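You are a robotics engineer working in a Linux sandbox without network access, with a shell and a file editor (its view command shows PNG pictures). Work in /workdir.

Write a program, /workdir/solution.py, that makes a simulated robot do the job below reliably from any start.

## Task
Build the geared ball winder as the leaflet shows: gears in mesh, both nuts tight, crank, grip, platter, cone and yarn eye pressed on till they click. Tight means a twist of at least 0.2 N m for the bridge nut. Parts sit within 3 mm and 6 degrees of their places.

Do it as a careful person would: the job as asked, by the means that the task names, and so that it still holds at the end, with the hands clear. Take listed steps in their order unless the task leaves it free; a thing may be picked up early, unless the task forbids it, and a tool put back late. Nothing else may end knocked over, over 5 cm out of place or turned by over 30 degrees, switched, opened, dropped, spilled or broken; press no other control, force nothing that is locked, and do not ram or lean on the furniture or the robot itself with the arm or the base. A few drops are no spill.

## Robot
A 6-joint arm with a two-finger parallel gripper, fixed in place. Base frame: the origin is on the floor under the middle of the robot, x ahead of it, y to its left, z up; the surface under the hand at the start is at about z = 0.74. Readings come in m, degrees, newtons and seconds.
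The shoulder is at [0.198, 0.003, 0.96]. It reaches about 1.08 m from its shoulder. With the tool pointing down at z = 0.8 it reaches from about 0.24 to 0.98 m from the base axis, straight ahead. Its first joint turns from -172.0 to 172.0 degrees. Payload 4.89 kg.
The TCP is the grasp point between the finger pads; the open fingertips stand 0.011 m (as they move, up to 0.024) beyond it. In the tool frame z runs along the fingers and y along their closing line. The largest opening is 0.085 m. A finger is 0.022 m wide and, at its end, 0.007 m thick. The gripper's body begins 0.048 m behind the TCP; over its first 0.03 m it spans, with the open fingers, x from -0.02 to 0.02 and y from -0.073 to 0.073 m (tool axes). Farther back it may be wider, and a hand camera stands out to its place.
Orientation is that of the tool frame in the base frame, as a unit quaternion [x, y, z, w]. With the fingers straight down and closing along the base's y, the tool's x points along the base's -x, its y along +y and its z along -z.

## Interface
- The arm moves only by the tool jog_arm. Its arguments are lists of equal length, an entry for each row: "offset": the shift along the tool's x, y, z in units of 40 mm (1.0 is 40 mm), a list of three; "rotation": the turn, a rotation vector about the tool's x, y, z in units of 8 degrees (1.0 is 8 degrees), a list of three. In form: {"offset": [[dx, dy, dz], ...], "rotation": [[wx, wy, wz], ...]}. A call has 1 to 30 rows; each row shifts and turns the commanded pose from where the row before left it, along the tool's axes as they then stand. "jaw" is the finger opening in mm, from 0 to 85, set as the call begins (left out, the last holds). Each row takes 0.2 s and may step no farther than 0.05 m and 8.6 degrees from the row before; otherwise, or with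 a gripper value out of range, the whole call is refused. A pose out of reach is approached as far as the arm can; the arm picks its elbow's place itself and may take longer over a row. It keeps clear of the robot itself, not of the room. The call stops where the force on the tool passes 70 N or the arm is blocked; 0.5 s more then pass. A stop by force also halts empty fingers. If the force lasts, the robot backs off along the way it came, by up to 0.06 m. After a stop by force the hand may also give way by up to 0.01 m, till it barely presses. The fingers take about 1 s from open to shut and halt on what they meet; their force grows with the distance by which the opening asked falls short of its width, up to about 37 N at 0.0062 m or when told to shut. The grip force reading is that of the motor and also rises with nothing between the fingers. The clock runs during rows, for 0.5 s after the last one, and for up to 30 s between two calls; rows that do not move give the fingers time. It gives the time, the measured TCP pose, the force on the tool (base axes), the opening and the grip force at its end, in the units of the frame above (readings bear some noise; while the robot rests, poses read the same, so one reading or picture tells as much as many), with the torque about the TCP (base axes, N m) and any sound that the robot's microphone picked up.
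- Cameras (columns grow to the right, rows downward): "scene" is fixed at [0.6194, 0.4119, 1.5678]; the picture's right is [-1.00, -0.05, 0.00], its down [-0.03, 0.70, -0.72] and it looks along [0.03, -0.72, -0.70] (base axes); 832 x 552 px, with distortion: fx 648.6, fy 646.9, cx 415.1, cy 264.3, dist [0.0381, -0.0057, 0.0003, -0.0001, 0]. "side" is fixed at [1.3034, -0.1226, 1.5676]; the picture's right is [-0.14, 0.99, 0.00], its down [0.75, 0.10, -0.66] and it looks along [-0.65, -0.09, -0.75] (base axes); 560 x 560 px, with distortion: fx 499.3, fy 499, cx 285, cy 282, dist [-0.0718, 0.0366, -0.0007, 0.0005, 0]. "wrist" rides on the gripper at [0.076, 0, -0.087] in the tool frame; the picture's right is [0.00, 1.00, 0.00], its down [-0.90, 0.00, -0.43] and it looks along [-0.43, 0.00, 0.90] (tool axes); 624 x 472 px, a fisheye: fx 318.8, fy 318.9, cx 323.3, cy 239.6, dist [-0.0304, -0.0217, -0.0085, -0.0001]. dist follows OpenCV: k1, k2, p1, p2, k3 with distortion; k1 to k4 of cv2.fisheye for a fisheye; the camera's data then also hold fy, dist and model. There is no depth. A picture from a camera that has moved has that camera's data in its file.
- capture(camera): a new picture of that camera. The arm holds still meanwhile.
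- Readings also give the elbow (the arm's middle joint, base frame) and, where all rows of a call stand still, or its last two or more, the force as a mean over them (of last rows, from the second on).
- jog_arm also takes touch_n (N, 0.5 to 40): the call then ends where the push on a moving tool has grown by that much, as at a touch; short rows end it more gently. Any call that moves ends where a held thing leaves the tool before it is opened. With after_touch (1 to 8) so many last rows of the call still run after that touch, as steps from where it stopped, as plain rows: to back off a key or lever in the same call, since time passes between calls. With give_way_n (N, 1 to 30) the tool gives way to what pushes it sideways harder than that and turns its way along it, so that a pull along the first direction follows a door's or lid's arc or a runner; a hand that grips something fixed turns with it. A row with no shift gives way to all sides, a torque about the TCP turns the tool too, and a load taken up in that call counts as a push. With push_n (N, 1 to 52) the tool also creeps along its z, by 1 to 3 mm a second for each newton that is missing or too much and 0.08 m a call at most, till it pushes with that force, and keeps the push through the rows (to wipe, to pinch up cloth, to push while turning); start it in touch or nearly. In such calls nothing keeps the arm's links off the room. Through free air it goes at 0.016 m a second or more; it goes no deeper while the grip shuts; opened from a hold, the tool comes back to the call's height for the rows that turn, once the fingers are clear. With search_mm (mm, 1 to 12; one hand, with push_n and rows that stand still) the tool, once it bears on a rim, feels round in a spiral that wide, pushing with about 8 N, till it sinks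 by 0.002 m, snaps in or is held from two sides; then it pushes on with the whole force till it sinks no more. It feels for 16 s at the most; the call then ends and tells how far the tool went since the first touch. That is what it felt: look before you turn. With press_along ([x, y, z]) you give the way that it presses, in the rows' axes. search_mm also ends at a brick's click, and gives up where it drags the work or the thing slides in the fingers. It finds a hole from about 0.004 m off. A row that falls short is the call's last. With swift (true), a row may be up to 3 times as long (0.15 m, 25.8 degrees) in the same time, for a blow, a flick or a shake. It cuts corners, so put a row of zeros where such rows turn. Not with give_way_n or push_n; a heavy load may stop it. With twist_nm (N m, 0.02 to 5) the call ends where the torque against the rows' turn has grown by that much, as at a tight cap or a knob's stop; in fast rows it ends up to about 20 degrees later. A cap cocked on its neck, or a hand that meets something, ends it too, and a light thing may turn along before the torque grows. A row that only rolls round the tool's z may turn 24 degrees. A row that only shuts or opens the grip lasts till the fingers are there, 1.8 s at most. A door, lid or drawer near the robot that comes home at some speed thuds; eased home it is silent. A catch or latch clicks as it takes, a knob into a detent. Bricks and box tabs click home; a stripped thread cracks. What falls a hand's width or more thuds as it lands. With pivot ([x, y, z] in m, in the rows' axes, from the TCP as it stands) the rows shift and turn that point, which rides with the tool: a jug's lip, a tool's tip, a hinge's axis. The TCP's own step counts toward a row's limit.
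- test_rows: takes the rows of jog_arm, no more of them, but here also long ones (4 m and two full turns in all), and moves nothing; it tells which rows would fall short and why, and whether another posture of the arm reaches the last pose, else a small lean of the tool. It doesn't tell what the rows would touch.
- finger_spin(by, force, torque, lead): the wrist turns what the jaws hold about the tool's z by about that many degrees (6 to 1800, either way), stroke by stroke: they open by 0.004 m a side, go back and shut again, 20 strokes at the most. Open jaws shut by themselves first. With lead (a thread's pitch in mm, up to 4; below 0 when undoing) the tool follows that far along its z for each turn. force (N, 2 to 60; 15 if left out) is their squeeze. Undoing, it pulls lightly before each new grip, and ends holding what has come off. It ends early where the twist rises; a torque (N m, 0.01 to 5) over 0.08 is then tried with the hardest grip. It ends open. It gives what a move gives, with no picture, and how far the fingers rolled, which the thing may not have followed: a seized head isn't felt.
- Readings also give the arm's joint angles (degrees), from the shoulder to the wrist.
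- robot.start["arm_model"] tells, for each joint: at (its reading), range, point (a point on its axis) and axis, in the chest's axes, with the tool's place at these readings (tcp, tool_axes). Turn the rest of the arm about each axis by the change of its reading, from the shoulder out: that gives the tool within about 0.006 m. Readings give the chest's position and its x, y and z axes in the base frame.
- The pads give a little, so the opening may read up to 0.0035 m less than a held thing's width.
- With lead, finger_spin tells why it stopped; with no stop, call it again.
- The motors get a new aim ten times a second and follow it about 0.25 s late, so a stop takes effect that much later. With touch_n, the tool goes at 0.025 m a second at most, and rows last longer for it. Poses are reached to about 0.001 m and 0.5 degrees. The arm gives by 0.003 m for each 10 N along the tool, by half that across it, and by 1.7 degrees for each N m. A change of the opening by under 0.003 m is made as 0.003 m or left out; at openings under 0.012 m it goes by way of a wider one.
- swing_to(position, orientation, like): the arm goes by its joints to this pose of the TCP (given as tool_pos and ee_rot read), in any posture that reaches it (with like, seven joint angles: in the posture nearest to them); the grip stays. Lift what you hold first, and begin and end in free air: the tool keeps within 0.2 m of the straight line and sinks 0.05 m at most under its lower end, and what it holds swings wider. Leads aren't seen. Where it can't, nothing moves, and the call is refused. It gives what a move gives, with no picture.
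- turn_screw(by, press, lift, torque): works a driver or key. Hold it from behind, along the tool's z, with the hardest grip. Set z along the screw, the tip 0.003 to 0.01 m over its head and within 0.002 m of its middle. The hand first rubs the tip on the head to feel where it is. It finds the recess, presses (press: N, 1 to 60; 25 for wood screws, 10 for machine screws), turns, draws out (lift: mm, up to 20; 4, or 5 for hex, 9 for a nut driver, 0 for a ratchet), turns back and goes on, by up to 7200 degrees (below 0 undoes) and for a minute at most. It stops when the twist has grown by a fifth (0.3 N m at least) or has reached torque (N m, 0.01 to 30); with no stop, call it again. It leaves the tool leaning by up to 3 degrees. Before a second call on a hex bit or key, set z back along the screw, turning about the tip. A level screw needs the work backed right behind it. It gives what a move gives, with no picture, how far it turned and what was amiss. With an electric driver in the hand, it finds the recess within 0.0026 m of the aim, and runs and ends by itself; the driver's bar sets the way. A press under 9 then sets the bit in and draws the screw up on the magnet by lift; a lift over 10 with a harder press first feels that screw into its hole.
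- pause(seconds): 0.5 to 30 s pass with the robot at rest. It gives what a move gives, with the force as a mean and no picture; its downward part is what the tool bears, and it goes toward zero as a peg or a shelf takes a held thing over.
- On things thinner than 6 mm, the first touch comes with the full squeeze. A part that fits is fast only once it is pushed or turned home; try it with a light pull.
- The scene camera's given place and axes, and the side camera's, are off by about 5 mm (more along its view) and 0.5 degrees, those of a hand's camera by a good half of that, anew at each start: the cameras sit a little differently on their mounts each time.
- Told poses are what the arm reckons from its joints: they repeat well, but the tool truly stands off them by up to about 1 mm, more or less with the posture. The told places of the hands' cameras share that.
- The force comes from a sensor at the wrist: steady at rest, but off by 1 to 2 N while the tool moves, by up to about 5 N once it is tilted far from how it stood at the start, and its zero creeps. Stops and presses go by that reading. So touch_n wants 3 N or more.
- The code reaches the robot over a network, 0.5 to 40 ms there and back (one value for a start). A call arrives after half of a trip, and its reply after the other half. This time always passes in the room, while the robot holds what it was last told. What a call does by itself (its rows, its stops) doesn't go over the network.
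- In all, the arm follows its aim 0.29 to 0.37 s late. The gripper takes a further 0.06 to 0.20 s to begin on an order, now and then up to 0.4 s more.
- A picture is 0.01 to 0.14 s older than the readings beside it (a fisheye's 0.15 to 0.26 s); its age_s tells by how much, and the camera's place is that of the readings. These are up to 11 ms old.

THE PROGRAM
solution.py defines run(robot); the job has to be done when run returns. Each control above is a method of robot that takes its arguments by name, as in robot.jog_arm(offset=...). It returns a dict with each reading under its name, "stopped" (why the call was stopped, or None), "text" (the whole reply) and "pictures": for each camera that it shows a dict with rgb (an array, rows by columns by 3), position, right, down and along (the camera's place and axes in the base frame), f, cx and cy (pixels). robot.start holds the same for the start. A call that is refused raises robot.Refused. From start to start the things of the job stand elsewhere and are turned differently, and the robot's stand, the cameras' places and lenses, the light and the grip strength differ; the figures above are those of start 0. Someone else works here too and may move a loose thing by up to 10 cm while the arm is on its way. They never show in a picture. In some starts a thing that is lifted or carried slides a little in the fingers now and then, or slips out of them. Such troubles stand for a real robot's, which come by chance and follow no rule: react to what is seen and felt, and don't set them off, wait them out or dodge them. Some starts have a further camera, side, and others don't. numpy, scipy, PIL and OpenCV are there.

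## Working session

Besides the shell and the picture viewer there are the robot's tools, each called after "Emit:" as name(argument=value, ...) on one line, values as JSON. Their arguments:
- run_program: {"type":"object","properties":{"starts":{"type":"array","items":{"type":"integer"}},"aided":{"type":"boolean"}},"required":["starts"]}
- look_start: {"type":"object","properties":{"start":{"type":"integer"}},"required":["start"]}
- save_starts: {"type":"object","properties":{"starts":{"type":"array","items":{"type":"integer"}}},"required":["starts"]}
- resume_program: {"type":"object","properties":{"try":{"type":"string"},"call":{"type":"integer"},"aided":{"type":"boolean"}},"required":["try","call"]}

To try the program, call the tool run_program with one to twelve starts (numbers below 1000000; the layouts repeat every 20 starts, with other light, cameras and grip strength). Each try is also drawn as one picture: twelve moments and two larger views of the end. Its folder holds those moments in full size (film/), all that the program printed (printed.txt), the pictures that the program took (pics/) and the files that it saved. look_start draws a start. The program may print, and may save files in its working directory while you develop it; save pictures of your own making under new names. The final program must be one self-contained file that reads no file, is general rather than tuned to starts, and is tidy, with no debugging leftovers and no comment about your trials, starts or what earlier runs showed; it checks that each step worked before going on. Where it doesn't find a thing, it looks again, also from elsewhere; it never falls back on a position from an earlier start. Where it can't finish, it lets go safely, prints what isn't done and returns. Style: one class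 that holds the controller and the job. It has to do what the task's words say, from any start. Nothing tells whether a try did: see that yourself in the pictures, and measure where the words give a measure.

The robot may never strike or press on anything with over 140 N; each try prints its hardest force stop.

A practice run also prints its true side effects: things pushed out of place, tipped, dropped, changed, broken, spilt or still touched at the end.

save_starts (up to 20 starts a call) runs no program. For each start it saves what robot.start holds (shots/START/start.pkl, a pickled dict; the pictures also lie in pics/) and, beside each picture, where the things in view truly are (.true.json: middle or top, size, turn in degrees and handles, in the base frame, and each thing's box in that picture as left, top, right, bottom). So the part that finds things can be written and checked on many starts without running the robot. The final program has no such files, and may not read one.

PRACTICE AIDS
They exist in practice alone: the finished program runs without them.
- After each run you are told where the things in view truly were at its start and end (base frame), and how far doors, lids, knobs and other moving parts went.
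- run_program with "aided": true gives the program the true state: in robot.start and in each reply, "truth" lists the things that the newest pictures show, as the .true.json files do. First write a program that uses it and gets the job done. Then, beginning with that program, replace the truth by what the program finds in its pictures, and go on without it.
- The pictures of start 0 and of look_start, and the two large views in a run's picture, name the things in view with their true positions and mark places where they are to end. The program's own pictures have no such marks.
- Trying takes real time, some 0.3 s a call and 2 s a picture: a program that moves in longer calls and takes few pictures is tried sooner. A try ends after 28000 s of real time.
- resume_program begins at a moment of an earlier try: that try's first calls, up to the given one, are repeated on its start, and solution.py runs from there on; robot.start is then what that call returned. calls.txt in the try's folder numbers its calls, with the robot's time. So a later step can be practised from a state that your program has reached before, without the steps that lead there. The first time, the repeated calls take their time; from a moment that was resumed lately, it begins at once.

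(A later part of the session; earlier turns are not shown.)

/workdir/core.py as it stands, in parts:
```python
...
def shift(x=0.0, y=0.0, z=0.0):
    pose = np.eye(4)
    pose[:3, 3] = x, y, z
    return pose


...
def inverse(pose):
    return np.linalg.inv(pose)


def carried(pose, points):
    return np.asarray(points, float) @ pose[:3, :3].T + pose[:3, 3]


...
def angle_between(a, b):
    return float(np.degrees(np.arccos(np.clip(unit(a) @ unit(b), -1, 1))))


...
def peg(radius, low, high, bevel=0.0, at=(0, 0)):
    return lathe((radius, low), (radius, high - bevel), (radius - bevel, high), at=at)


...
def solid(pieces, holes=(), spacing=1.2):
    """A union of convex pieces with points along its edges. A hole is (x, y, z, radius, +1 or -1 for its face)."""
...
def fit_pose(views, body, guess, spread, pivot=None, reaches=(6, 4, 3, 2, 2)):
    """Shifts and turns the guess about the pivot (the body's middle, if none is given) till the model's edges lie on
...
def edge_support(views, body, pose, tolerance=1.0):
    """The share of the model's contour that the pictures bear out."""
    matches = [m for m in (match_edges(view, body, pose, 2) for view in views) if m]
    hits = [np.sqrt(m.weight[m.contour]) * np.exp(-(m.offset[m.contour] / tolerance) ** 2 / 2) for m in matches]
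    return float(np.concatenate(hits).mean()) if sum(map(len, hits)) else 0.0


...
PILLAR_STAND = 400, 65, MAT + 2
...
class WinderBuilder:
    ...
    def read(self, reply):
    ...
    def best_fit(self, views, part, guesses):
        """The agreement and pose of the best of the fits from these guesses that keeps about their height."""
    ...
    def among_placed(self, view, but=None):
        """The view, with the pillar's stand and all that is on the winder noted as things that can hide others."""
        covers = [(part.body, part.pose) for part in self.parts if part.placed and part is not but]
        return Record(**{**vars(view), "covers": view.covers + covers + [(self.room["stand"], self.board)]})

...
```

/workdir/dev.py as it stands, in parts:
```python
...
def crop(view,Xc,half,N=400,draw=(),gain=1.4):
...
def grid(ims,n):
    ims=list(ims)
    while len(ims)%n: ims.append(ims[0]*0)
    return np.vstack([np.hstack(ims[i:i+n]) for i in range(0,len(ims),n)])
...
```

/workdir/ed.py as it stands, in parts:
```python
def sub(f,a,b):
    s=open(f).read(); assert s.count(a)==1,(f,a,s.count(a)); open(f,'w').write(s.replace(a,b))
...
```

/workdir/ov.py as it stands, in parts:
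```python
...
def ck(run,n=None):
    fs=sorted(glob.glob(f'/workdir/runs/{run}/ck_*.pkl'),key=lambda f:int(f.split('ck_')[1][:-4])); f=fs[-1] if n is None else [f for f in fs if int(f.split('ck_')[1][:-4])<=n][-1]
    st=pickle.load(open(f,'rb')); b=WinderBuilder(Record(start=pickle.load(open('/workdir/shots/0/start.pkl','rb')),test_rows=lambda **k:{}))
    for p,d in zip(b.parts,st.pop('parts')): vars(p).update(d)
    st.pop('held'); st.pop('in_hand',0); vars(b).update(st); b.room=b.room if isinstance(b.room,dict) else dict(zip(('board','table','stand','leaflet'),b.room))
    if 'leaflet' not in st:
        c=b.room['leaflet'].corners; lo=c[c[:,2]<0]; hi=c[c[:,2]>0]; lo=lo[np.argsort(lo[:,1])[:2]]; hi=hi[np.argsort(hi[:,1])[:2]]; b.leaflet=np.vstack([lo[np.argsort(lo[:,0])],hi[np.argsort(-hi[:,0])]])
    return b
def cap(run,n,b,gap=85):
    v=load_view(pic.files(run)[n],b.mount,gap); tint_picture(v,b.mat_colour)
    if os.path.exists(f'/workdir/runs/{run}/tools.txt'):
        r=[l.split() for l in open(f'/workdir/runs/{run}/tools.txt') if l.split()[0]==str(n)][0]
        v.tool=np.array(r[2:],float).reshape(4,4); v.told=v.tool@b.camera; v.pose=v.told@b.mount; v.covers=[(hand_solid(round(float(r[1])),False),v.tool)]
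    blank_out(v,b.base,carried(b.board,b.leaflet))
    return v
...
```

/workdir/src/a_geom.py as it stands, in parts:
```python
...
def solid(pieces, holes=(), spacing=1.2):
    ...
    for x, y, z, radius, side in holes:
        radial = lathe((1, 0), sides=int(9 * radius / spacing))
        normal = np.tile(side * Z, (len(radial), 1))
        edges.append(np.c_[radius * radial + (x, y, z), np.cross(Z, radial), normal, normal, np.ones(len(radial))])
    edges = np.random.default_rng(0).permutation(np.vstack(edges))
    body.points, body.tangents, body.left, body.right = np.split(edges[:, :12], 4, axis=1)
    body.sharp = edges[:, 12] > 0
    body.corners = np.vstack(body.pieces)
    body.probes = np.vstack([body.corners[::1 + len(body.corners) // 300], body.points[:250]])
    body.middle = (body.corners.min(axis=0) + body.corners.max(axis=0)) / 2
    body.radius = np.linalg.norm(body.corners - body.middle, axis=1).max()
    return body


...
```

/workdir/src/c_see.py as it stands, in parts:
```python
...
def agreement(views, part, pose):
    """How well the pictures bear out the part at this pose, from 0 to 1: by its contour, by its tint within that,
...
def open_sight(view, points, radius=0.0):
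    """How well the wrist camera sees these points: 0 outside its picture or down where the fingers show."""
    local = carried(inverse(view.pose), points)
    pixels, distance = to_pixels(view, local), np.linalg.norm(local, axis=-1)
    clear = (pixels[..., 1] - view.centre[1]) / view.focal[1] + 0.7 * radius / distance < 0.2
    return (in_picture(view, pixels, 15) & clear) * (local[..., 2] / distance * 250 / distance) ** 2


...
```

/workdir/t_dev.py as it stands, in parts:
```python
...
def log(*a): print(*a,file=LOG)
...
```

```bash
cd /workdir && cat src/h_turn.py src/i_job.py src/z_run.py
```

```text
    # ------------------------------------------------------------ standing toppled parts up

    def clutter(self, tool, width):
        """The share of the hand's lower end that no close view shows to be free, with bare mat or table behind it."""
        points = carried(tool, hand_solid(min(85, width + 11)).points)
        points = points[points[:, 2] < self.floor(tool[:3, 3]) + 50]
        shown, free = np.zeros((2, len(points)), bool)
        for view in self.close_ups if len(points) else ():
            pixels = project(view, points)
            inside = in_picture(view, pixels)
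            shown |= inside
            free |= inside & (likeness(sample(view.tints, pixels[None])[0], TINTS["mat or table"]) > 0.1)
        return np.sum(shown & ~free) / (len(points) + 10)

    @staticmethod
    def handles(part):
        """Where the fingers may close on a part as it lies: the middle, the closing line and the width."""
        for middle, axis, width in part.rounds:
            axis = part.pose[:3, :3] @ axis
            for across in [np.cross(axis, Z)] if abs(axis[2]) < 0.97 else map(level, range(0, 360, 30)):
                yield carried(part.pose, middle), unit(across), width
        for (middle, axis, width), sign in itertools.product(part.flats, (1, -1)):
            across = sign * part.pose[:3, :3] @ axis
            if abs(across[2]) < 0.9:
                yield carried(part.pose, middle), across, width

    def side_grasps(self, part, leans):
        """Grasps on the handles of a part that lean toward its top end, each with a cost; the cheapest first."""
        into, grasps = inverse(part.pose), []
        for (centre, across, width), lean in itertools.product(self.handles(part), leans):
            steepest = frame(centre, across * across[2] - Z, np.cross(Z, across))
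            floor = self.floor(centre) + 1.3 + (width / 2 + 10) * abs(across[2])
            for offset in np.arange(-7.5, 7.6, 1.5):
                middle = steepest @ turn(Y, -lean) @ shift(offset)
                deepest = min(10.0, (middle[2, 3] - 11 * abs(middle[2, 0]) - floor) / -middle[2, 2])
                for depth in np.arange(deepest, 1.5, -2.5):
                    met, aside, hold = pinch(part.body, into @ middle @ shift(z=depth))
                    if width - 4 < met < width + 0.8 and hold > 2.4:
                        for side in 0, 180:
                            tool = middle @ shift(0, aside, depth - tip_reach(met)) @ turn(Z, side)
                            cost = 40 / min(hold, 8) + 0.3 * abs(offset) + 0.15 * abs(lean - leans[0])
                            cost += 6 * max(0, -tool[2, 0]) + 6 * abs(across[2]) + 40 * self.clutter(tool, round(met))
                            cost += 3 * (abs(across @ part.pose[:3, 2]) > 0.9)
                            grasps.append(Record(tool=into @ tool, width=round(met), cost=cost))
        return sorted(grasps, key=lambda grasp: grasp.cost)

    def free_places(self, part):
        """Places on the mat that are well clear of other things, the nearest first."""
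        places = carried(self.board, [(x, y, MAT) for x in range(-280, 321, 40) for y in (-160, -120, -60, 0)])
        for body, pose in [(self.base_body, self.base)] + [(other.body, other.pose) for other in self.others(part)]:
            places = places[piece_distances(body, carried(inverse(pose), places)).min(axis=1) > part.body.radius + 30]
        return sorted(places, key=lambda place: length(place - part.pose[:3, 3]))

    def setting_down(self, part, grasp, rest, places):
        """A pose on one of the places, turned as the rest, in which the part can be let go from this grasp."""
        rest = shift(*-carried(rest, part.body.middle) * (1, 1, 0) - lowest(part.body, rest) * Z) @ rest
        for place in places[:8]:
            poses = [shift(*place) @ turn(Z, angle) @ rest for angle in range(0, 360, 30)]
            for pose in sorted(poses, key=lambda pose: self.handy(pose @ grasp.tool))[:7]:
                if self.room_for_hand(part, pose, grasp) >= min(85, grasp.width + 16):
                    return pose
        return None

    def first_plan(self, part, options, places):
        """The first of these (grasp, rest)s that can be carried out, as a grasp, its opening and a pose to end in."""
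        openings = {}
        for grasp, rest in options:
            tool, floor = rest @ grasp.tool, lowest(part.body, rest)
            if (angle_between(tool[:3, 2], -Z) > 72 or lowest(hand_solid(grasp.width), tool) < floor + 1.25
                    or lowest(hand_solid(min(85, grasp.width + 16)), tool) < floor + 0.1):
                continue
            if id(grasp) not in openings:
                clear = distance_between(hand_solid(grasp.width + 4), grasp.tool, part.body, np.eye(4), 1.0) > 0
                openings[id(grasp)] = clear and self.opening_for(part, grasp)
            goal = self.setting_down(part, grasp, rest, places) if openings[id(grasp)] else None
            if goal is not None:
                return grasp, openings[id(grasp)], goal
        return None

    def righting(self, part):
        """A plan that brings a toppled part upright, or so nearly that it drops upright; else, if it is overturned,
        one that gives it a quarter turn."""
        tilt, options = angle_between(part.pose[:3, 2], Z), []
        for grasp in self.side_grasps(part, (45, 50, 40, 55, 35, 60, 30, 20, 0)):
            approach, up = grasp.tool[:3, 2], part.pose[2, :3]
            for share in 0, 0.2, 0.4, 0.55, 0.66:
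                options.append((grasp.cost + 15 * share, grasp, turn(unit(np.cross(Z, approach)), share * part.tipping)))
                if tilt > 135 and angle_between(approach, -up) > 15:
                    on_side = part.pose @ turn(unit(np.cross(up, approach)), tilt - 90 - 30 * share)
                    options.append((grasp.cost + 15 * share + 30, grasp, on_side))
        return self.first_plan(part, [option[1:] for option in sorted(options, key=first_of)], self.free_places(part))

    def freeing(self, part):
        """A plan that lays a part down as it is, away from where it is hard to get at."""
        places = [place for place in self.free_places(part) if length(place - part.pose[:3, 3]) > 60]
        grasps = self.side_grasps(part, (0, 15, -15, 30, -30, 45, -45))
        return self.first_plan(part, [(grasp, part.pose) for grasp in grasps], places)

    def set_down(self, goal):
        """Sets the held part down on the mat in the given pose."""
        self.travel(shift(z=12) @ goal @ self.grasp.tool)
        self.check_hand(self.look())
        self.move(shift(z=6) @ goal @ self.grasp.tool)
        self.move(shift(z=-9) @ self.aim, 1.5, touch_n=3)
        self.let_go()

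    def put_aside(self):
        """Sets the held part down on a free place of the mat as it is, or else on whatever is under it."""
        part = self.held
        part.pose = self.held_pose()
        goal = self.setting_down(part, self.grasp, part.pose, self.free_places(part))
        if goal is not None:
            self.set_down(goal)
        else:
            self.move(shift(z=self.board[2, 3] + TABLE - lowest(part.body, part.pose)) @ self.aim, 5, touch_n=4)
            self.let_go()

    # ------------------------------------------------------------ the job

    def pick_up(self, part):
        """Takes an upright part from above; stands a toppled one up, or moves one that is hard to get at."""
        tilt = angle_between(part.pose[:3, 2], Z)
        plan, upright = self.top_grasp(part) if tilt < 55 else None, tilt < 25
        if plan:
            if part.name == "cone":
                self.true_up(self.named["crank"])
            self.take(part, *plan)
            return
        if not upright and self.on_board(carried(part.pose, part.body.middle)):
            plan = self.righting(part)
        plan = plan or self.freeing(part) or (not upright and self.righting(part))
        if not plan:
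            part.doubtful = True
            self.in_vain.clear()
            raise RuntimeError(f"there is no room to take the {part.name}")
        self.take(part, *plan[:2])
        if part.tipping > 12 or self.handiest_seat(part, self.grasp) is None:
            self.set_down(plan[2])

    def put_on(self, part):
        """Puts the held part on its seat, makes it fast and lets it go."""
        seat = self.hover()
        self.insert(seat)
        if part.joint == "press":
            self.press_till_click(part, (12, 19, 25, 31, 38))
        elif part.joint == "thread":
            self.screw_down(seat)
        self.let_go()
        self.check_seat(part)

    def grasp_in_place(self, part):
        plan = self.top_grasp(part)
        if not plan:
            self.in_vain.clear()
            raise RuntimeError(f"there is no room to turn the {part.name}")
        self.close_on(part, *plan)
        self.in_vain.clear()

    def make_fast(self, part):
        """Presses or screws home a part that sits loose on its seat."""
        if part.joint == "press":
            self.press_from_above(part)
        else:
            self.grasp_in_place(part)
            self.screw_down(self.seat_of(part))
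            self.let_go()
        self.check_seat(part)

    def true_up(self, part):
        """Turns a fitted part, with all that it drives, till it is seen to point as the leaflet shows."""
        for attempt in range(6):
            try:
                self.refit_placed(self.close_views(carried(part.pose, part.body.middle), part.body.radius), part)
                twist = wrapped(heading((inverse(part.pose) @ self.seat_of(part))[:3, 0]), part.period)
                if abs(twist) < 2.8 + 0.4 * attempt:
                    return
                self.grasp_in_place(part)
                axis = shift(*self.held_pose()[:3, 3])
                self.move(axis @ turn(Z, np.clip(twist, -50, 50)) @ inverse(axis) @ self.aim, twist_nm=0.3)
                self.let_go()
            except RuntimeError:
                if self.held:
                    self.let_go()
                self.recover()
        print(f"The {part.name} may not point as the leaflet shows.")

    def recover(self):
        """After a setback: notes where a lost part fell, and raises the hand clear."""
        self.wait(2)
        if self.held and not self.holding():
            part, pose, self.held = self.held, self.held_pose(), None
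            part.pose = shift(z=self.floor(pose[:3, 3]) - lowest(part.body, pose)) @ pose
            part.toppled = part.doubtful = True
        rises = [shift(z=height) @ self.aim for height in range(0, 100, 10)]
        self.move(next((up for up in rises if self.clearance(self.movers(up)) > 12), rises[-1]), 10)

    def fit_part(self, part):
        """Works on one part till it is seen to sit on its seat and is fast there."""
        trouble, misses = "it would not stay on its place", 0
        for _ in range(24):
            try:
                if self.held and misses > 1:
                    misses = 0
                    self.put_aside()
                elif self.held:
                    misses += 1
                    self.put_on(part)
                elif part.pose is None or part.doubtful or part.toppled:
                    self.locate(part)
                    part.doubtful = part.toppled = False
                elif part.fast and self.on_seat(part, 2.5 if part.joint == "loose" else 3.5):
                    part.placed = True
                    return
                elif self.on_seat(part, SLACK[part.joint]):
                    self.make_fast(part)
                else:
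                    part.fast, misses = part.joint == "loose", 0
                    self.pick_up(part)
            except RuntimeError as setback:
                trouble = setback
                self.recover()
        raise RuntimeError(f"the {part.name} is not fitted: {trouble}")

    def withdraw(self):
        """Lets go of whatever is held, and lifts the open hand well clear."""
        for _ in range(3):
            try:
                self.recover()
                if self.held:
                    self.put_aside()
                self.move(shift(z=max(0, self.board[2, 3] + 200 - self.aim[2, 3])) @ self.aim, jaw=85)
                return
            except RuntimeError as setback:
                print(f"The hand is not clear yet: {setback}.")

    def build(self):
        try:
            self.calibrate()
            self.survey()
            for part in self.parts:
                self.fit_part(part)
            for name in "cone", "eye":
                self.true_up(self.named[name])
            print("The winder is built.")
        except (RuntimeError, LookupError) as trouble:
            print(f"Stopped, as {trouble}. Not fitted: {', '.join(p.name for p in self.parts if not p.placed)}.")
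        self.withdraw()


def run(robot):
    WinderBuilder(robot).build()
```

```bash
cd /workdir && cat t_dev.py x4.py x8.py dr.sh ev.sh s.sh build.sh ov.py d20.py d21.py d22.py
```

```text
import pickle,time,traceback,json,os,functools
np.set_printoptions(precision=2,suppress=True,linewidth=200)
LOG=open('log.txt','w',buffering=1)
def log(*a): print(*a,file=LOG)
NAMES={'gear bridge':'bridge','bridge spacer':'spacer','bridge nut':'nut','guide pillar':'pillar','winder crank':'crank','crank grip':'grip','cone platter':'platter','winding cone':'cone','yarn eye':'eye'}
TESTS_UNCOUNTED=0; TOOLS=open('tools.txt','w',buffering=1)
class Proxy:
    def __init__(s,r): s.r=r; s.start=r.start; s.Refused=r.Refused; s.n=0; s.b=None; s.truth={}; s.verbose=False
    def __getattr__(s,k):
        def f(**a):
            t0=time.time(); o=getattr(s.r,k)(**a); s.n+=1
            if 'truth' in o: s.truth=o['truth']
            if k=='test_rows':
                s.n-=TESTS_UNCOUNTED
                if 'would fall short' in o: log('  test:',o['would fall short'][:90])
                return o
            if k=='capture': log(f'  #{s.n} capture'); print(s.n,s.b.gap,*s.b.tool.ravel().round(6),file=TOOLS); return o
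            opts={x:(np.round(y,2).tolist() if isinstance(y,list) else y) for x,y in a.items() if x not in('offset','rotation')}
            p=np.multiply(o['tool_pos'],1000)
            if s.b is not None and s.b.base is not None: p=carried(inverse(s.b.base),p)
            extra={x:y for x,y in o.items() if not x.startswith('stopped') and x not in('stopped','text','clock','tool_pos','ee_rot','contact_force','torque','finger_gap','finger_force','joint angles','elbow','chest position','chest axes','pictures','truth','mean force',"joints allow a turn about the tool's z of")}
            log(f"  #{s.n} t{o['clock']:.0f} {k[:6]}{len(a.get('offset',[]))} {opts or ''} p{p.round(1)} F{np.round(o.get('mean force',o['contact_force']),1)} g{o['finger_gap']*1000:.1f}",(o['stopped'] or '')[:150].replace('the force on the tool changed by as much as was asked; the commanded pose now lies on the row','TOUCH'),extra or '',f'{time.time()-t0:.0f}s' if time.time()-t0>3 else '')
            return o
        return f
def rel(b,pose):
    q=inverse(b.base)@pose; return f'{q[:3,3].round(2)} tilt{angle_between(q[:3,2],Z):.1f} yaw{heading(q[:3,0]):.1f}'
def true_of(b,part,pose=None):
    pose=part.pose if pose is None else pose
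    ts=[t for t in b.robot.truth if NAMES.get(t['name'],t['name'])==part.name and 'centre' in t]
    if not ts or pose is None: return ''
    c=carried(pose,part.body.middle); t=min(ts,key=lambda t:length(np.multiply(t['centre'],1000)-c))
    return f"TRUE-belief {(np.multiply(t['centre'],1000)-c).round(1)} tilt{t.get('tilt')} yaw{wrapped(t.get('yaw',0)+135):.0f} z{t.get('foot_top_z')}"
_agree=agreement
def traced(name,after=None):
    f=getattr(WinderBuilder,name)
    @functools.wraps(f)
    def g(self,*a,**k):
        t=time.time(); log(f'> {name}',*[x.name for x in a if isinstance(x,Record) and hasattr(x,'name')])
        try: r=f(self,*a,**k)
        except Exception as e: log(f'< {name} RAISED {e!r}',SUP) if not hasattr(e,'told') else 0; e.told=1; SUP.clear(); raise
        log(f'< {name} {time.time()-t:.0f}s',after(self,r,*a) if after else '',f'sup {" ".join(SUP)}' if SUP else ''); SUP.clear(); return r
    setattr(WinderBuilder,name,g)
def hand_note(b,r,view):
    p=b.held; v=Record(**{**vars(view),'covers':view.covers[:1]}); q=inverse(b.grasp.tool)
    return f'in_hand {q[:3,3].round(2)} axis{q[:3,2].round(3)} x{heading(q[:3,0]):.1f} sup {_es([v],p.body,b.tool@q):.2f} {true_of(b,p,b.tool@q)}'
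TRACE=dict(calibrate=lambda b,r:f'{b.base[:3,3]} {heading(b.base[:3,0]):.2f} {difference(np.eye(4),b.mount)}',
 survey=lambda b,r:''.join(f'\n   {p.name} '+(rel(b,p.pose)+' '+true_of(b,p) if p.pose is not None else 'NONE') for p in b.parts),
 spot=lambda b,r,p,*a:' '.join(f'{x[0]:.2f}' for x in r[:4])+' '+(rel(b,r[0][1]) if r else ''),
 confirm=lambda b,r,p,g:f'{r} {agreement(b.close_ups,p,p.pose) if r else 0:.2f} {rel(b,p.pose)} {true_of(b,p)}',
 find_leaflet=lambda b,r:(f'{b.room["leaflet"].corners.min(0)} {b.room["leaflet"].corners.max(0)} best {max(SUP,default=0)}',SUP.clear())[0],locate=None,take=None,check_hand=hand_note,align=lambda b,r,v:f'{b.base[:3,3]} {heading(b.base[:3,0]):.2f}',hover=None,let_go=None,top_grasp=lambda b,r,*a:r and r[1],
 insert=lambda b,r,seat,*a:f'over {b.over(seat):.1f} {rel(b,b.held_pose())}',press_till_click=lambda b,r,p,f:f'{p.fast}',press_from_above=None,put_aside=None,
 check_seat=lambda b,r,p,*a:f'doubt {p.doubtful} off {difference(b.seat_of(p),p.pose)[:3].round(1)} turned {turned_from(p,p.pose,b.seat_of(p)):.1f} {rel(b,p.pose)} {true_of(b,p)}',recover=None,close_on=None,
 true_up=lambda b,r,p:f'{rel(b,p.pose)} {true_of(b,p)}',refit_placed=lambda b,r,v,p:(f'{p.name} {rel(b,p.pose)} {SUP[0]} {max(SUP)} n{len(SUP)}',SUP.clear())[0],
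 fit_part=lambda b,r,p:save(b,p.name) or '',
 righting=lambda b,r,p:r and f'{r[1]} leans {angle_between((p.pose@r[0].tool)[:3,2],-Z):.0f} {angle_between((r[2]@r[0].tool)[:3,2],-Z):.0f} cost {r[0].cost:.1f} {rel(b,r[2])}',freeing=lambda b,r,p:r and f'w{r[0].width} o{r[1]} lean {angle_between((p.pose@r[0].tool)[:3,2],-Z):.0f} cost {r[0].cost:.1f} {rel(b,r[2])}')
for k,v in TRACE.items(): traced(k,v)
_jog=WinderBuilder.jog; AIM=open('aim.txt','w',buffering=1)
def jog(self,poses,**o):
    a,k=self.aim,self.aim_readings; r=_jog(self,poses,**o)
    if not r and 'push_n' not in o: print(self.robot.n,k,round(length((poses[-1]-a)[:3,3]),1),*self.tool[:3,3].round(0),*(self.tool-poses[-1])[:3,3].round(2),*(self.aim-poses[-1])[:3,3].round(2),round(length(self.force),1),round(length(difference(self.tool,poses[-1])[3:]),2),file=AIM)
    return r
WinderBuilder.jog=jog
_es=edge_support; SUP=[]
def edge_support(*a,**k):
    import sys
    r=_es(*a,**k); c=sys._getframe(1).f_code.co_name
    if c not in('agreement','<lambda>'): SUP.append(f'{r:.2f}')
    return r
def save(b,tag):
    st={k:v for k,v in vars(b).items() if k not in('robot','reply','base_body','named','close_ups')}
    st['parts']=[{k:v for k,v in vars(p).items() if k in('pose','placed','toppled','doubtful','fast')} for p in b.parts]; st['held']=None if b.held is None else [p is b.held for p in b.parts].index(True)
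    pickle.dump(st,open(f'ck_{b.robot.n}.pkl','wb')); log(f'== checkpoint {b.robot.n} {tag}')
def builder(robot):
    px=Proxy(robot)
    if robot.start.get('clock',0)>0:
        cfg=open('/workdir/resume.txt').read().split(); st=pickle.load(open(f'/workdir/runs/{cfg[0]}/ck_{cfg[1]}.pkl','rb'))
        s0=pickle.load(open('/workdir/shots/0/start.pkl','rb')); px.start=s0; b=WinderBuilder(px); px.n=int(cfg[-1])
        parts,held=st.pop('parts'),st.pop('held'); vars(b).update(st)
        for p,d in zip(b.parts,parts): vars(p).update(d)
        b.held=None if held is None else b.parts[held]; px.b=b; b.read(robot.start)
        if len(cfg)>2: b.lose_aim()
        return b,True
    b=WinderBuilder(px); px.b=b; return b,False
def run(robot):
    b,resumed=builder(robot)
    try:
        if not resumed:
            b.calibrate(); b.survey(); save(b,'survey')
        for p in b.parts:
            if not p.placed: b.fit_part(p)
        for n in 'cone','eye': b.true_up(b.named[n])
        print('built')
    except Exception: log(traceback.format_exc()); print(traceback.format_exc()[-100:])
    b.withdraw()
import random
_travel=WinderBuilder.travel; DROP=Record(rng=None,done=set(),p=0.75,only=None)
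def travel(self,goal,**o):
    import sys
    p=self.held
    if p is not None and sys._getframe(1).f_code.co_name=='hover' and id(p) not in DROP.done and length((goal-self.aim)[:2,3])>40:
        DROP.done.add(id(p))
        if DROP.rng.random()<DROP.p and (not DROP.only or p.name in DROP.only):
            d=DROP.rng.uniform(15,150); jog0=self.jog
            def jog(rows,**k):
                del self.jog
                far=[length((r-goal)[:2,3]) for r in rows]; up=max(r[2,3] for r in rows)
                i=next(i for i,(f,r) in enumerate(zip(far,rows)) if f<d+25 and (r[2,3]>up-1 or f<1))
                a=rows[i-1] if i else self.aim
                if i>1: self.jog(rows[:i-1])
                log(f'!! DROP {p.name} at',carried(inverse(self.base),self.held_pose(rows[i])[:3,3]).round())
                self.jog(rows[max(i-1,0):i+1],jaw=min(85,self.gap+9)); self.wait(3); self.set_jaw(0)
                return 'left (forced)'
            self.jog=jog
    return _travel(self,goal,**o)
WinderBuilder.travel=travel
def run(robot):
    b,resumed=builder(robot)
    cfg=open('/workdir/drop.txt').read().split('\n'); DROP.p=float(cfg[0].split()[0]); DROP.only=cfg[1].split(',') if cfg[1] else None
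    try:
        if not resumed:
            b.calibrate(); b.survey(); save(b,'survey')
        for k,p in enumerate(b.parts):
            DROP.rng=random.Random(int(cfg[0].split()[1])*100003+int(b.board[0,3]/3)*1009+int(b.board[1,3]/3)*31+k)
            if not p.placed: b.fit_part(p)
        for n in 'cone','eye': b.true_up(b.named[n])
        print('built')
    except Exception: log(traceback.format_exc()); print(traceback.format_exc()[-100:])
    b.withdraw()
#!/bin/bash
# drops and what came of them
for r in "$@"; do echo "=== $r"; python3 - runs/$r/log.txt <<'P'
import re,sys
L=open(sys.argv[1]).read()
for seg in L.split('> fit_part ')[1:]:
    if 'DROP' in seg or 'left the tool' in seg or '< fit_part RAISED' in seg or seg.count('RAISED')>1:
        ok='ok ' if re.search(r'< fit_part \d',seg) else 'FAIL'
        i=max(seg.find('DROP'),0); c=re.findall(r'< confirm \d+s True ([\d.]+) \[(.*?)\] tilt([\d.]+).*?belief \[(.*?)\] tilt(\w+)',seg[i:])
        f=lambda s:','.join(str(round(float(x))) for x in s.split())
        first=f'sc{c[0][0]} at {f(c[0][1])} tilt {float(c[0][2]):.0f}/{c[0][4]} err {f(c[0][3])}' if c else 'not found'
        ev=[x[:34] for x in re.findall(r"RAISED \w+\(['\"](.*)",seg[i:])][1:]
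        print(ok,seg.split('\n')[0],re.search(r'#(\d+)',seg[i:]).group(0),first,f"F{seg[i:].count('< confirm')} f{seg[i:].count('> freeing')} r{seg[i:].count('> righting')}",'|'.join(dict.fromkeys(ev))[:110])
P
done
#!/bin/bash
# unusual events of runs
for r in "$@"; do echo "=== $r"; grep -e RAISED -e search_mm -e 'left the tool' -e press_from -e put_aside -e freeing -e 'doubt True' -e 'click [0-9]*s False' -e heard -e Traceback runs/$r/log.txt | grep -v "'heard': 'snap'" | sed "s/'press_along': [^]]*]//" | cut -c1-${W:-190} | head -${N:-12}; done
s () 
{ 
    ./lg.sh $1 ${4:-165} | awk -v a=$2 -v b=$3 '/^  #/{n=substr($1,2)+0} n>=a&&n<=b' | sed "s/'press_along': [^]]*]//; s/TRUE-belief/T-b/; s/jog_ar/j/; s/ z\[0.*\]//"
}
#!/bin/bash
# build.sh [experiment file] : concatenates src/*.py (+ t_dev.py + experiment) into solution.py
cd /workdir; cat src/[a-y]_*.py > core.py
if [ -n "$1" ]; then cat core.py t_dev.py $1 > solution.py; else cat core.py src/z_run.py > solution.py; fi
python3 -c "import ast;ast.parse(open('/workdir/solution.py').read())"
"""ov.py run ck part x y z tilt? : overlay helper"""
exec(open('/workdir/dev.py').read())
def ck(run,n=None):
    fs=sorted(glob.glob(f'/workdir/runs/{run}/ck_*.pkl'),key=lambda f:int(f.split('ck_')[1][:-4])); f=fs[-1] if n is None else [f for f in fs if int(f.split('ck_')[1][:-4])<=n][-1]
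    st=pickle.load(open(f,'rb')); b=WinderBuilder(Record(start=pickle.load(open('/workdir/shots/0/start.pkl','rb')),test_rows=lambda **k:{}))
    for p,d in zip(b.parts,st.pop('parts')): vars(p).update(d)
    st.pop('held'); st.pop('in_hand',0); vars(b).update(st); b.room=b.room if isinstance(b.room,dict) else dict(zip(('board','table','stand','leaflet'),b.room))
    if 'leaflet' not in st:
        c=b.room['leaflet'].corners; lo=c[c[:,2]<0]; hi=c[c[:,2]>0]; lo=lo[np.argsort(lo[:,1])[:2]]; hi=hi[np.argsort(hi[:,1])[:2]]; b.leaflet=np.vstack([lo[np.argsort(lo[:,0])],hi[np.argsort(-hi[:,0])]])
    return b
def cap(run,n,b,gap=85):
    v=load_view(pic.files(run)[n],b.mount,gap); tint_picture(v,b.mat_colour)
    if os.path.exists(f'/workdir/runs/{run}/tools.txt'):
        r=[l.split() for l in open(f'/workdir/runs/{run}/tools.txt') if l.split()[0]==str(n)][0]
        v.tool=np.array(r[2:],float).reshape(4,4); v.told=v.tool@b.camera; v.pose=v.told@b.mount; v.covers=[(hand_solid(round(float(r[1])),False),v.tool)]
    blank_out(v,b.base,carried(b.board,b.leaflet))
    return v
def caps_before(run,text,k=2,last=True):
    L=open(f'/workdir/runs/{run}/log.txt').read(); i=L.rindex(text) if last else L.index(text)
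    return [int(x) for x in re.findall(r'#(\d+) capture',L[:i])][-k:]
"""replays the first confirm after each drop: d20.py run [part]"""
exec(open('/workdir/ov.py').read())
def ringlk(V,p,q):
    o=[]
    for v in V:
        patch=patch_around(v,carried(q,p.body.middle),p.body.radius+3); m=silhouette(v,p.body,q,patch); k=np.ones((5,5),np.uint8); r=cv2.dilate(m,k,iterations=2)-cv2.dilate(m,k)
        o.append(likeness(sample(v.tints,patch.pixels),p.tint)[r>0].mean())
    return np.mean(o)
ims=[]
for run in [a for a in sys.argv[1:] if a[0]=='0']:
    L=open(f'runs/{run}/log.txt').read(); only=[a for a in sys.argv[1:] if a[0]!='0']
    for m in re.finditer(r'!! DROP (.*) at \[(.*)\]',L):
        if only and m.group(1).split()[0] not in only: continue
        cs=[int(x) for x in re.findall(r'#(\d+) capture',L[m.start():])][:2]; b=ck(run,cs[0]); p=next(q for q in b.parts if q.name==m.group(1) and not q.placed); p.toppled=True
        V=[b.among_placed(cap(run,n,b)) for n in cs]; c=carried(b.base,[float(x) for x in m.group(2).split()]); t=time.time()
        r=b.spot(p,V,c,(130,130))
        print(run,p.name,f'{time.time()-t:.0f}s',[(round(s,2),carried(inverse(b.base)@q,p.body.middle).round().tolist(),round(angle_between(q[:3,2],Z)),round(float(ringlk(V,p,q)),2)) for s,q in r[:2]])
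        ims+=[crop(v,carried(r[0][1],p.body.middle) if r and r[0][0]>.4 else c,p.body.radius+45,300,[(p.body,r[0][1])] if r else []) for v in V]
cv2.imwrite('v/a.png',grid(ims+[ims[0]*0]*(-len(ims)%4),4))
"""d21.py run part: replays the last confirm and shows it"""
exec(open('/workdir/ov.py').read())
run=sys.argv[1]; L=open(f'runs/{run}/log.txt').read(); m=list(re.finditer(r'< confirm \d+s True [\d.]+ \[(.*?)\]',L))[int(sys.argv[3]) if sys.argv[3:] else -1]
cs=[int(x) for x in re.findall(r'#(\d+) capture',L[:m.start()])][-2:]; b=ck(run,cs[0]); p=next(q for q in b.parts if q.name.startswith(sys.argv[2]) and not q.placed); p.toppled=True
V=b.close_ups=[b.among_placed(cap(run,n,b)) for n in cs]; c=carried(b.base,[float(x) for x in m.group(1).split()])
s,p.pose=b.spot(p,V,c,(90,90))[0]; print(cs,round(s,2),(inverse(b.base)@p.pose).round(2))
ims=[crop(v,carried(p.pose,p.body.middle),p.body.radius+35,330,o) for o in ([],[(p.body,p.pose)]) for v in V]
cv2.imwrite(f'v/{sys.argv[2]}.png',grid(ims,4))
exec(open('/workdir/ov.py').read())
run='028_start2'; L=open(f'runs/{run}/log.txt').read(); i=L.index('DROP pillar'); cs=[int(x) for x in re.findall(r'#(\d+) capture',L[i:])]; b=ck(run,cs[0]); p=b.named['pillar']
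true=shift(427,-656,748); V=[b.among_placed(cap(run,n,b)) for n in cs[:30]]; V.sort(key=lambda v:-open_sight(v,true[:3,3]+(0,0,40))); V=V[:4]
def lk(v):
    w=Record(**vars(v)); w.rgb=np.dstack([likeness(v.tints,p.tint)*255]*3); return w
cv2.imwrite('v/a.png',grid([crop(v,true[:3,3]+(0,0,40),70,300,[]) for v in V]+[crop(lk(v),true[:3,3]+(0,0,40),70,300,[]) for v in V],4))
s,q=b.best_fit(V[:2],p,[true]); print(s,(inverse(b.base)@q)[:3,3],[edge_support([v],p.body,q) for v in V],tint_contrast(V,p,q))
for v in V: print(sample(v.tints,project(v,carried(q,[(0,0,z) for z in (10,30,50,70,85)]))[None])[0].round(2).tolist())
```

```bash
cd /workdir && cat ed.py && python3 - <<'E'
exec(open('/workdir/ed.py').read())
sub('src/a_geom.py','''    body.probes = np.vstack([body.corners[::1 + len(body.corners) // 300], body.points[:250]])
''','''    body.probes = np.vstack([body.corners[::1 + len(body.corners) // 300], body.points[:250],
                             [piece.mean(axis=0) for piece in body.pieces]])
''')
E
./build.sh x8.py; ./dr.sh 028_start1 028_start2 028_start4; OMP_NUM_THREADS=1 python3 d22.py
```

```text
def sub(f,a,b):
    s=open(f).read(); assert s.count(a)==1,(f,a,s.count(a)); open(f,'w').write(s.replace(a,b))
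def between(f,a,b,new):
    s=open(f).read(); i=s.index(a); j=s.index(b,i) if b else len(s); open(f,'w').write(s[:i]+new+s[j:])
=== 028_start1
ok  large gear #96 sc0.69 at -133,29,-5 tilt 20/20 err 0,0,1 F1 f0 r0 
ok  middle gear #161 sc0.77 at -99,-83,-7 tilt 31/31 err 0,0,1 F1 f0 r0 
ok  spacer #208 sc0.79 at 24,-57,0 tilt 0/0 err 0,0,0 F1 f0 r0 
ok  spacer #253 sc0.89 at -52,-104,-23 tilt 0/0 err 0,-1,2 F1 f0 r0 
ok  bridge #298 sc0.88 at -135,34,-4 tilt 14/14 err 1,0,1 F1 f0 r0 
FAIL nut #343 sc0.53 at -10,-98,-6 tilt 176/180 err 0,-1,2 F11 f10 r1 the nut is not fitted: there is no
=== 028_start2
ok  large gear #96 sc0.67 at -146,23,-8 tilt 16/16 err -1,0,-1 F1 f0 r0 
ok  small gear #141 sc0.66 at -68,-35,14 tilt 0/0 err -1,0,-1 F1 f0 r0 
ok  middle gear #200 sc0.81 at -85,-92,-10 tilt 25/25 err -1,0,0 F2 f0 r0 the middle gear slipped out of the
ok  spacer #269 sc0.92 at -26,3,15 tilt 0/0 err -1,0,-1 F1 f0 r0 
ok  spacer #314 sc0.88 at 33,8,13 tilt 0/0 err -1,0,0 F2 f1 r0 
ok  nut #461 sc0.71 at 76,90,-18 tilt 13/0 err -155,123,-4 F3 f1 r0 the nut is not where it was') ['0.
ok  platter #569 sc0.76 at 225,-79,-11 tilt 15/17 err 0,0,0 F1 f0 r0 
ok  crank #618 sc0.65 at 28,-31,31 tilt 16/16 err 0,0,1 F2 f1 r0 
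ok  cone #740 sc0.92 at 165,9,5 tilt 97/97 err 0,-1,-1 F2 f0 r1 
ok  grip #871 sc0.89 at 3,-127,-12 tilt 82/83 err -2,0,0 F2 f0 r1 
FAIL pillar #959 sc0.51 at 147,121,-3 tilt 78/0 err -187,-41,15 F11 f1 r2 the pillar is not where it was') [|the pillar was not found') []
=== 028_start4
ok  large gear #96 sc0.74 at -156,35,-10 tilt 14/14 err -1,-1,1 F1 f0 r0 
ok  middle gear #161 sc0.76 at -94,-64,0 tilt 0/0 err 0,0,0 F1 f0 r0 
ok  spacer #206 sc0.98 at -15,7,14 tilt 0/0 err 0,-1,0 F1 f0 r0 
ok  spacer #251 sc0.73 at 31,51,0 tilt 0/0 err 0,-1,0 F1 f0 r0 
FAIL bridge #296 sc0.55 at -132,11,-7 tilt 31/31 err 0,0,0 F11 f11 r22 the bridge is not fitted: there is
0.33399254 [266.76  12.44 -22.52] [0.4111752468917862, 0.80613395742338, 0.3954431555309921, 0.4342453859787237] 0.99232215
[[0.11999999731779099, 0.07999999821186066, -0.20000000298023224], [0.10000000149011612, 0.10000000149011612, -0.1599999964237213], [0.11999999731779099, 0.14000000059604645, -0.18000000715255737], [0.23000000417232513, 0.07999999821186066, -0.25], [0.36000001430511475, 0.12999999523162842, 0.36000001430511475]]
[[0.10999999940395355, 0.15000000596046448, -0.03999999910593033], [0.10999999940395355, 0.14000000059604645, -0.029999999329447746], [0.23999999463558197, 0.3400000035762787, 0.8999999761581421], [0.25, 0.30000001192092896, 0.7799999713897705], [0.3799999952316284, 0.14000000059604645, 0.5]]
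[[0.09000000357627869, 0.10000000149011612, -0.2800000011920929], [0.07999999821186066, 0.10999999940395355, -0.20999999344348907], [0.07999999821186066, 0.10000000149011612, -0.15000000596046448], [0.3100000023841858, 0.20000000298023224, 0.46000000834465027], [0.33000001311302185, 0.2199999988079071, 0.9800000190734863]]
[[0.09000000357627869, 0.009999999776482582, -0.27000001072883606], [0.07000000029802322, 0.029999999329447746, -0.23999999463558197], [0.10999999940395355, 0.03999999910593033, -0.28999999165534973], [0.25, 0.03999999910593033, -0.3400000035762787], [0.3199999928474426, 0.20999999344348907, 1.090000033378601]]
```

View /workdir/v/a.png

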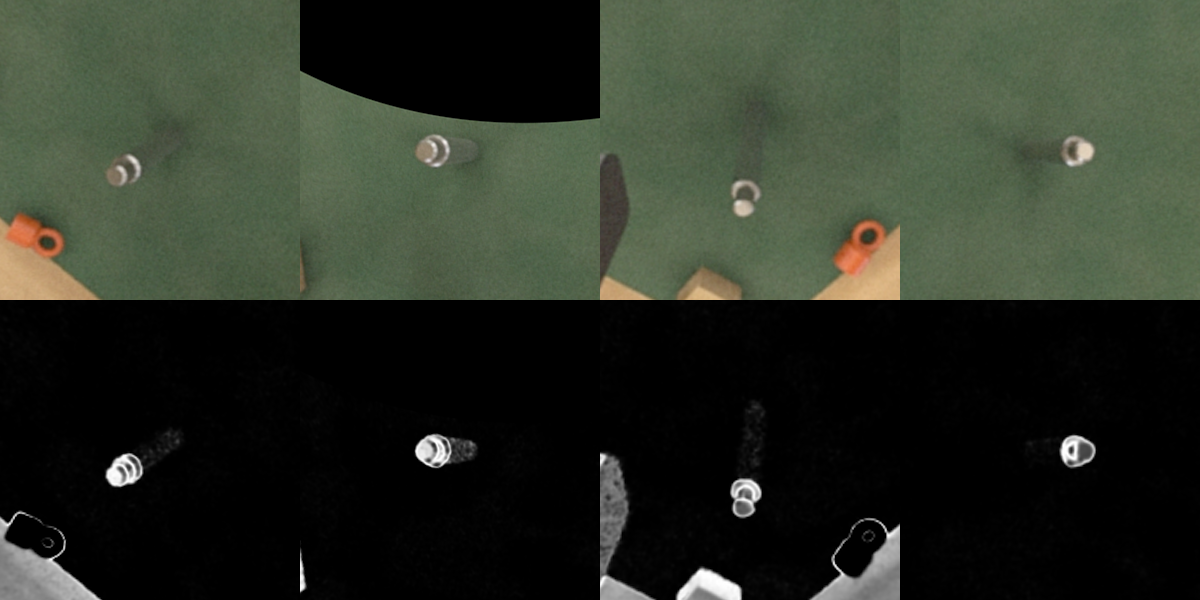

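```bash
cd /workdir && for f in runs/02[2-8]*/log.txt; do echo -n "$f: "; awk '/> fit_part pillar/{p=1} p&&/< confirm|< close_on|< check_hand/{print substr($0,1,24), ($2=="close_on"?$0:"")} /< fit_part/{p=0}' $f | head -2 | tr '\n' '|' | cut -c1-120; echo; done | grep confirm; python3 - <<'E'
import re,glob,collections
import numpy as np
S=collections.defaultdict(list)
for f in sorted(glob.glob('/workdir/runs/02[4-8]*/log.txt')):
    L=open(f).read()
    for seg in L.split('> fit_part ')[1:]:
        m=re.search(r'< confirm \d+s (True|False) ([\d.]+)',seg)
        if m: S[seg.split('\n')[0]].append(float(m.group(2)))
for k,v in S.items(): print(k,len(v),np.sort(v)[:6],np.median(v))
E
```

```text
runs/022_start12/log.txt: < confirm 8s True 0.57 [ |< close_on 7s  sup 0.62 < close_on 7s  sup 0.62|
runs/022_start13/log.txt: < confirm 24s True 0.61  |< close_on 10s  sup 0.60 < close_on 10s  sup 0.60|
runs/022_start15/log.txt: < confirm 14s True 0.62  |< close_on 8s  sup 0.62 < close_on 8s  sup 0.62|
runs/022_start16/log.txt: < confirm 9s True 0.56 [ |< close_on 7s  sup 0.54 < close_on 7s  sup 0.54|
runs/022_start17/log.txt: < confirm 12s True 0.36  |< close_on RAISED Runtim < close_on RAISED RuntimeError('the pillar was not caught well') ['0.
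runs/022_start18/log.txt: < confirm 29s True 0.65  |< close_on 11s  sup 0.63 < close_on 11s  sup 0.63|
runs/022_start20/log.txt: < confirm 10s True 0.62  |< close_on 9s  sup 0.60 < close_on 9s  sup 0.60|
runs/022_start28/log.txt: < confirm 11s True 0.62  |< close_on 7s  sup 0.63 < close_on 7s  sup 0.63|
runs/024_start0/log.txt: < confirm 24s True 0.67  |< close_on 10s  sup 0.66 < close_on 10s  sup 0.66|
runs/024_start11/log.txt: < confirm 5s True 0.73 [ |< close_on 6s  sup 0.74 < close_on 6s  sup 0.74|
runs/024_start18/log.txt: < confirm 5s True 0.79 [ |< close_on 6s  sup 0.74 < close_on 6s  sup 0.74|
runs/024_start8/log.txt: < confirm 11s True 0.68  |< close_on 7s  sup 0.71 < close_on 7s  sup 0.71|
runs/028_start2/log.txt: < confirm 33s True 0.67  |< close_on 11s  sup 0.66 < close_on 11s  sup 0.66|
platter 2 [0.76 0.87] 0.815
cone 5 [0.92 0.92 0.92 0.93 0.94] 0.92
grip 5 [0.91 0.93 0.93 0.94 0.94] 0.93
pillar 5 [0.67 0.67 0.68 0.73 0.79] 0.68
eye 4 [0.81 0.83 0.86 0.9 ] 0.845
large gear 10 [0.   0.67 0.68 0.69 0.71 0.74] 0.725
nut 5 [0.53 0.64 0.71 0.84 0.84] 0.71
spacer 12 [0.   0.73 0.79 0.79 0.88 0.89] 0.9
small gear 2 [0.66 0.76] 0.71
middle gear 6 [0.75 0.76 0.76 0.77 0.77 0.78] 0.765
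bridge 5 [0.38 0.55 0.62 0.86 0.88] 0.62
crank 2 [0.65 0.75] 0.7
```

```bash
cd /workdir && cat > d23.py <<'E'
exec(open('/workdir/ov.py').read())
head=solid([peg(6,73,75),peg(4,75,85,1)])
ims=[]
for run in sys.argv[1:]:
    L=open(f'runs/{run}/log.txt').read(); i=L.index('> fit_part pillar'); cs=[int(x) for x in re.findall(r'#(\d+) capture',L[i:])][:3]; b=ck(run,cs[0]); p=b.named['pillar']
    V=[b.among_placed(cap(run,n,b)) for n in cs]
    s,q=b.best_fit(V[:2],p,[b.board@shift(*PILLAR_STAND)])
    h=Record(**{**vars(p),'body':head})
    q3=fit_pose(V[2:],p.body,q,(2,2,.3,0,0,4),reaches=(8,6,4,3,2,2))
    print(run,round(s,2),(inverse(b.board)@q)[:3,3].round(1),round(angle_between(q[:3,2],Z),1),'head',round(agreement(V[:2],h,q),2),round(edge_support(V[:2],head,q),2),'close',round(edge_support(V[2:],p.body,q3),2),round(edge_support(V[2:],head,q3),2))
    ims+=[crop(v,carried(q,(0,0,50)),60,200,[]) for v in V]
cv2.imwrite('v/a.png',grid(ims+[ims[0]*0]*(-len(ims)%6),6))
run='028_start2'; L=open(f'runs/{run}/log.txt').read(); i=L.index('DROP pillar'); cs=[int(x) for x in re.findall(r'#(\d+) capture',L[i:])]; b=ck(run,cs[0]); p=b.named['pillar']
true=shift(427,-656,748); V=[b.among_placed(cap(run,n,b)) for n in cs[:30]]; V.sort(key=lambda v:-open_sight(v,true[:3,3]+(0,0,40))); V=V[:4]
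s,q=b.best_fit(V[:2],p,[true]); print(s,[round(agreement([v],h,q),2) for v in V])
E
OMP_NUM_THREADS=1 python3 d23.py 022_start12 022_start16 022_start17 022_start13 024_start0 024_start8 028_start2 022_start20
```

```text
022_start12 0.66 [400.1  65.3 -20.7] 0.0 head 0.63 0.68 close 0.75 0.62
022_start16 0.69 [399.7  65.9 -19. ] 0.0 head 0.66 0.71 close 0.66 0.54
022_start17 0.63 [399.9  66.5 -19. ] 0.0 head 0.63 0.68 close 0.58 0.29
022_start13 0.71 [400.1  66.1 -19. ] 0.0 head 0.62 0.72 close 0.75 0.62
024_start0 0.66 [400.2  63.4 -19. ] 0.0 head 0.59 0.64 close 0.66 0.54
024_start8 0.66 [400.2  65.3 -19. ] 0.0 head 0.64 0.7 close 0.71 0.52
028_start2 0.67 [400.   67.1 -19. ] 0.0 head 0.63 0.7 close 0.66 0.53
022_start20 0.68 [400.2  65.9 -19. ] 0.0 head 0.65 0.7 close 0.7 0.53
0.33399254 [0.67, 0.78, 0.56, 0.65]
```

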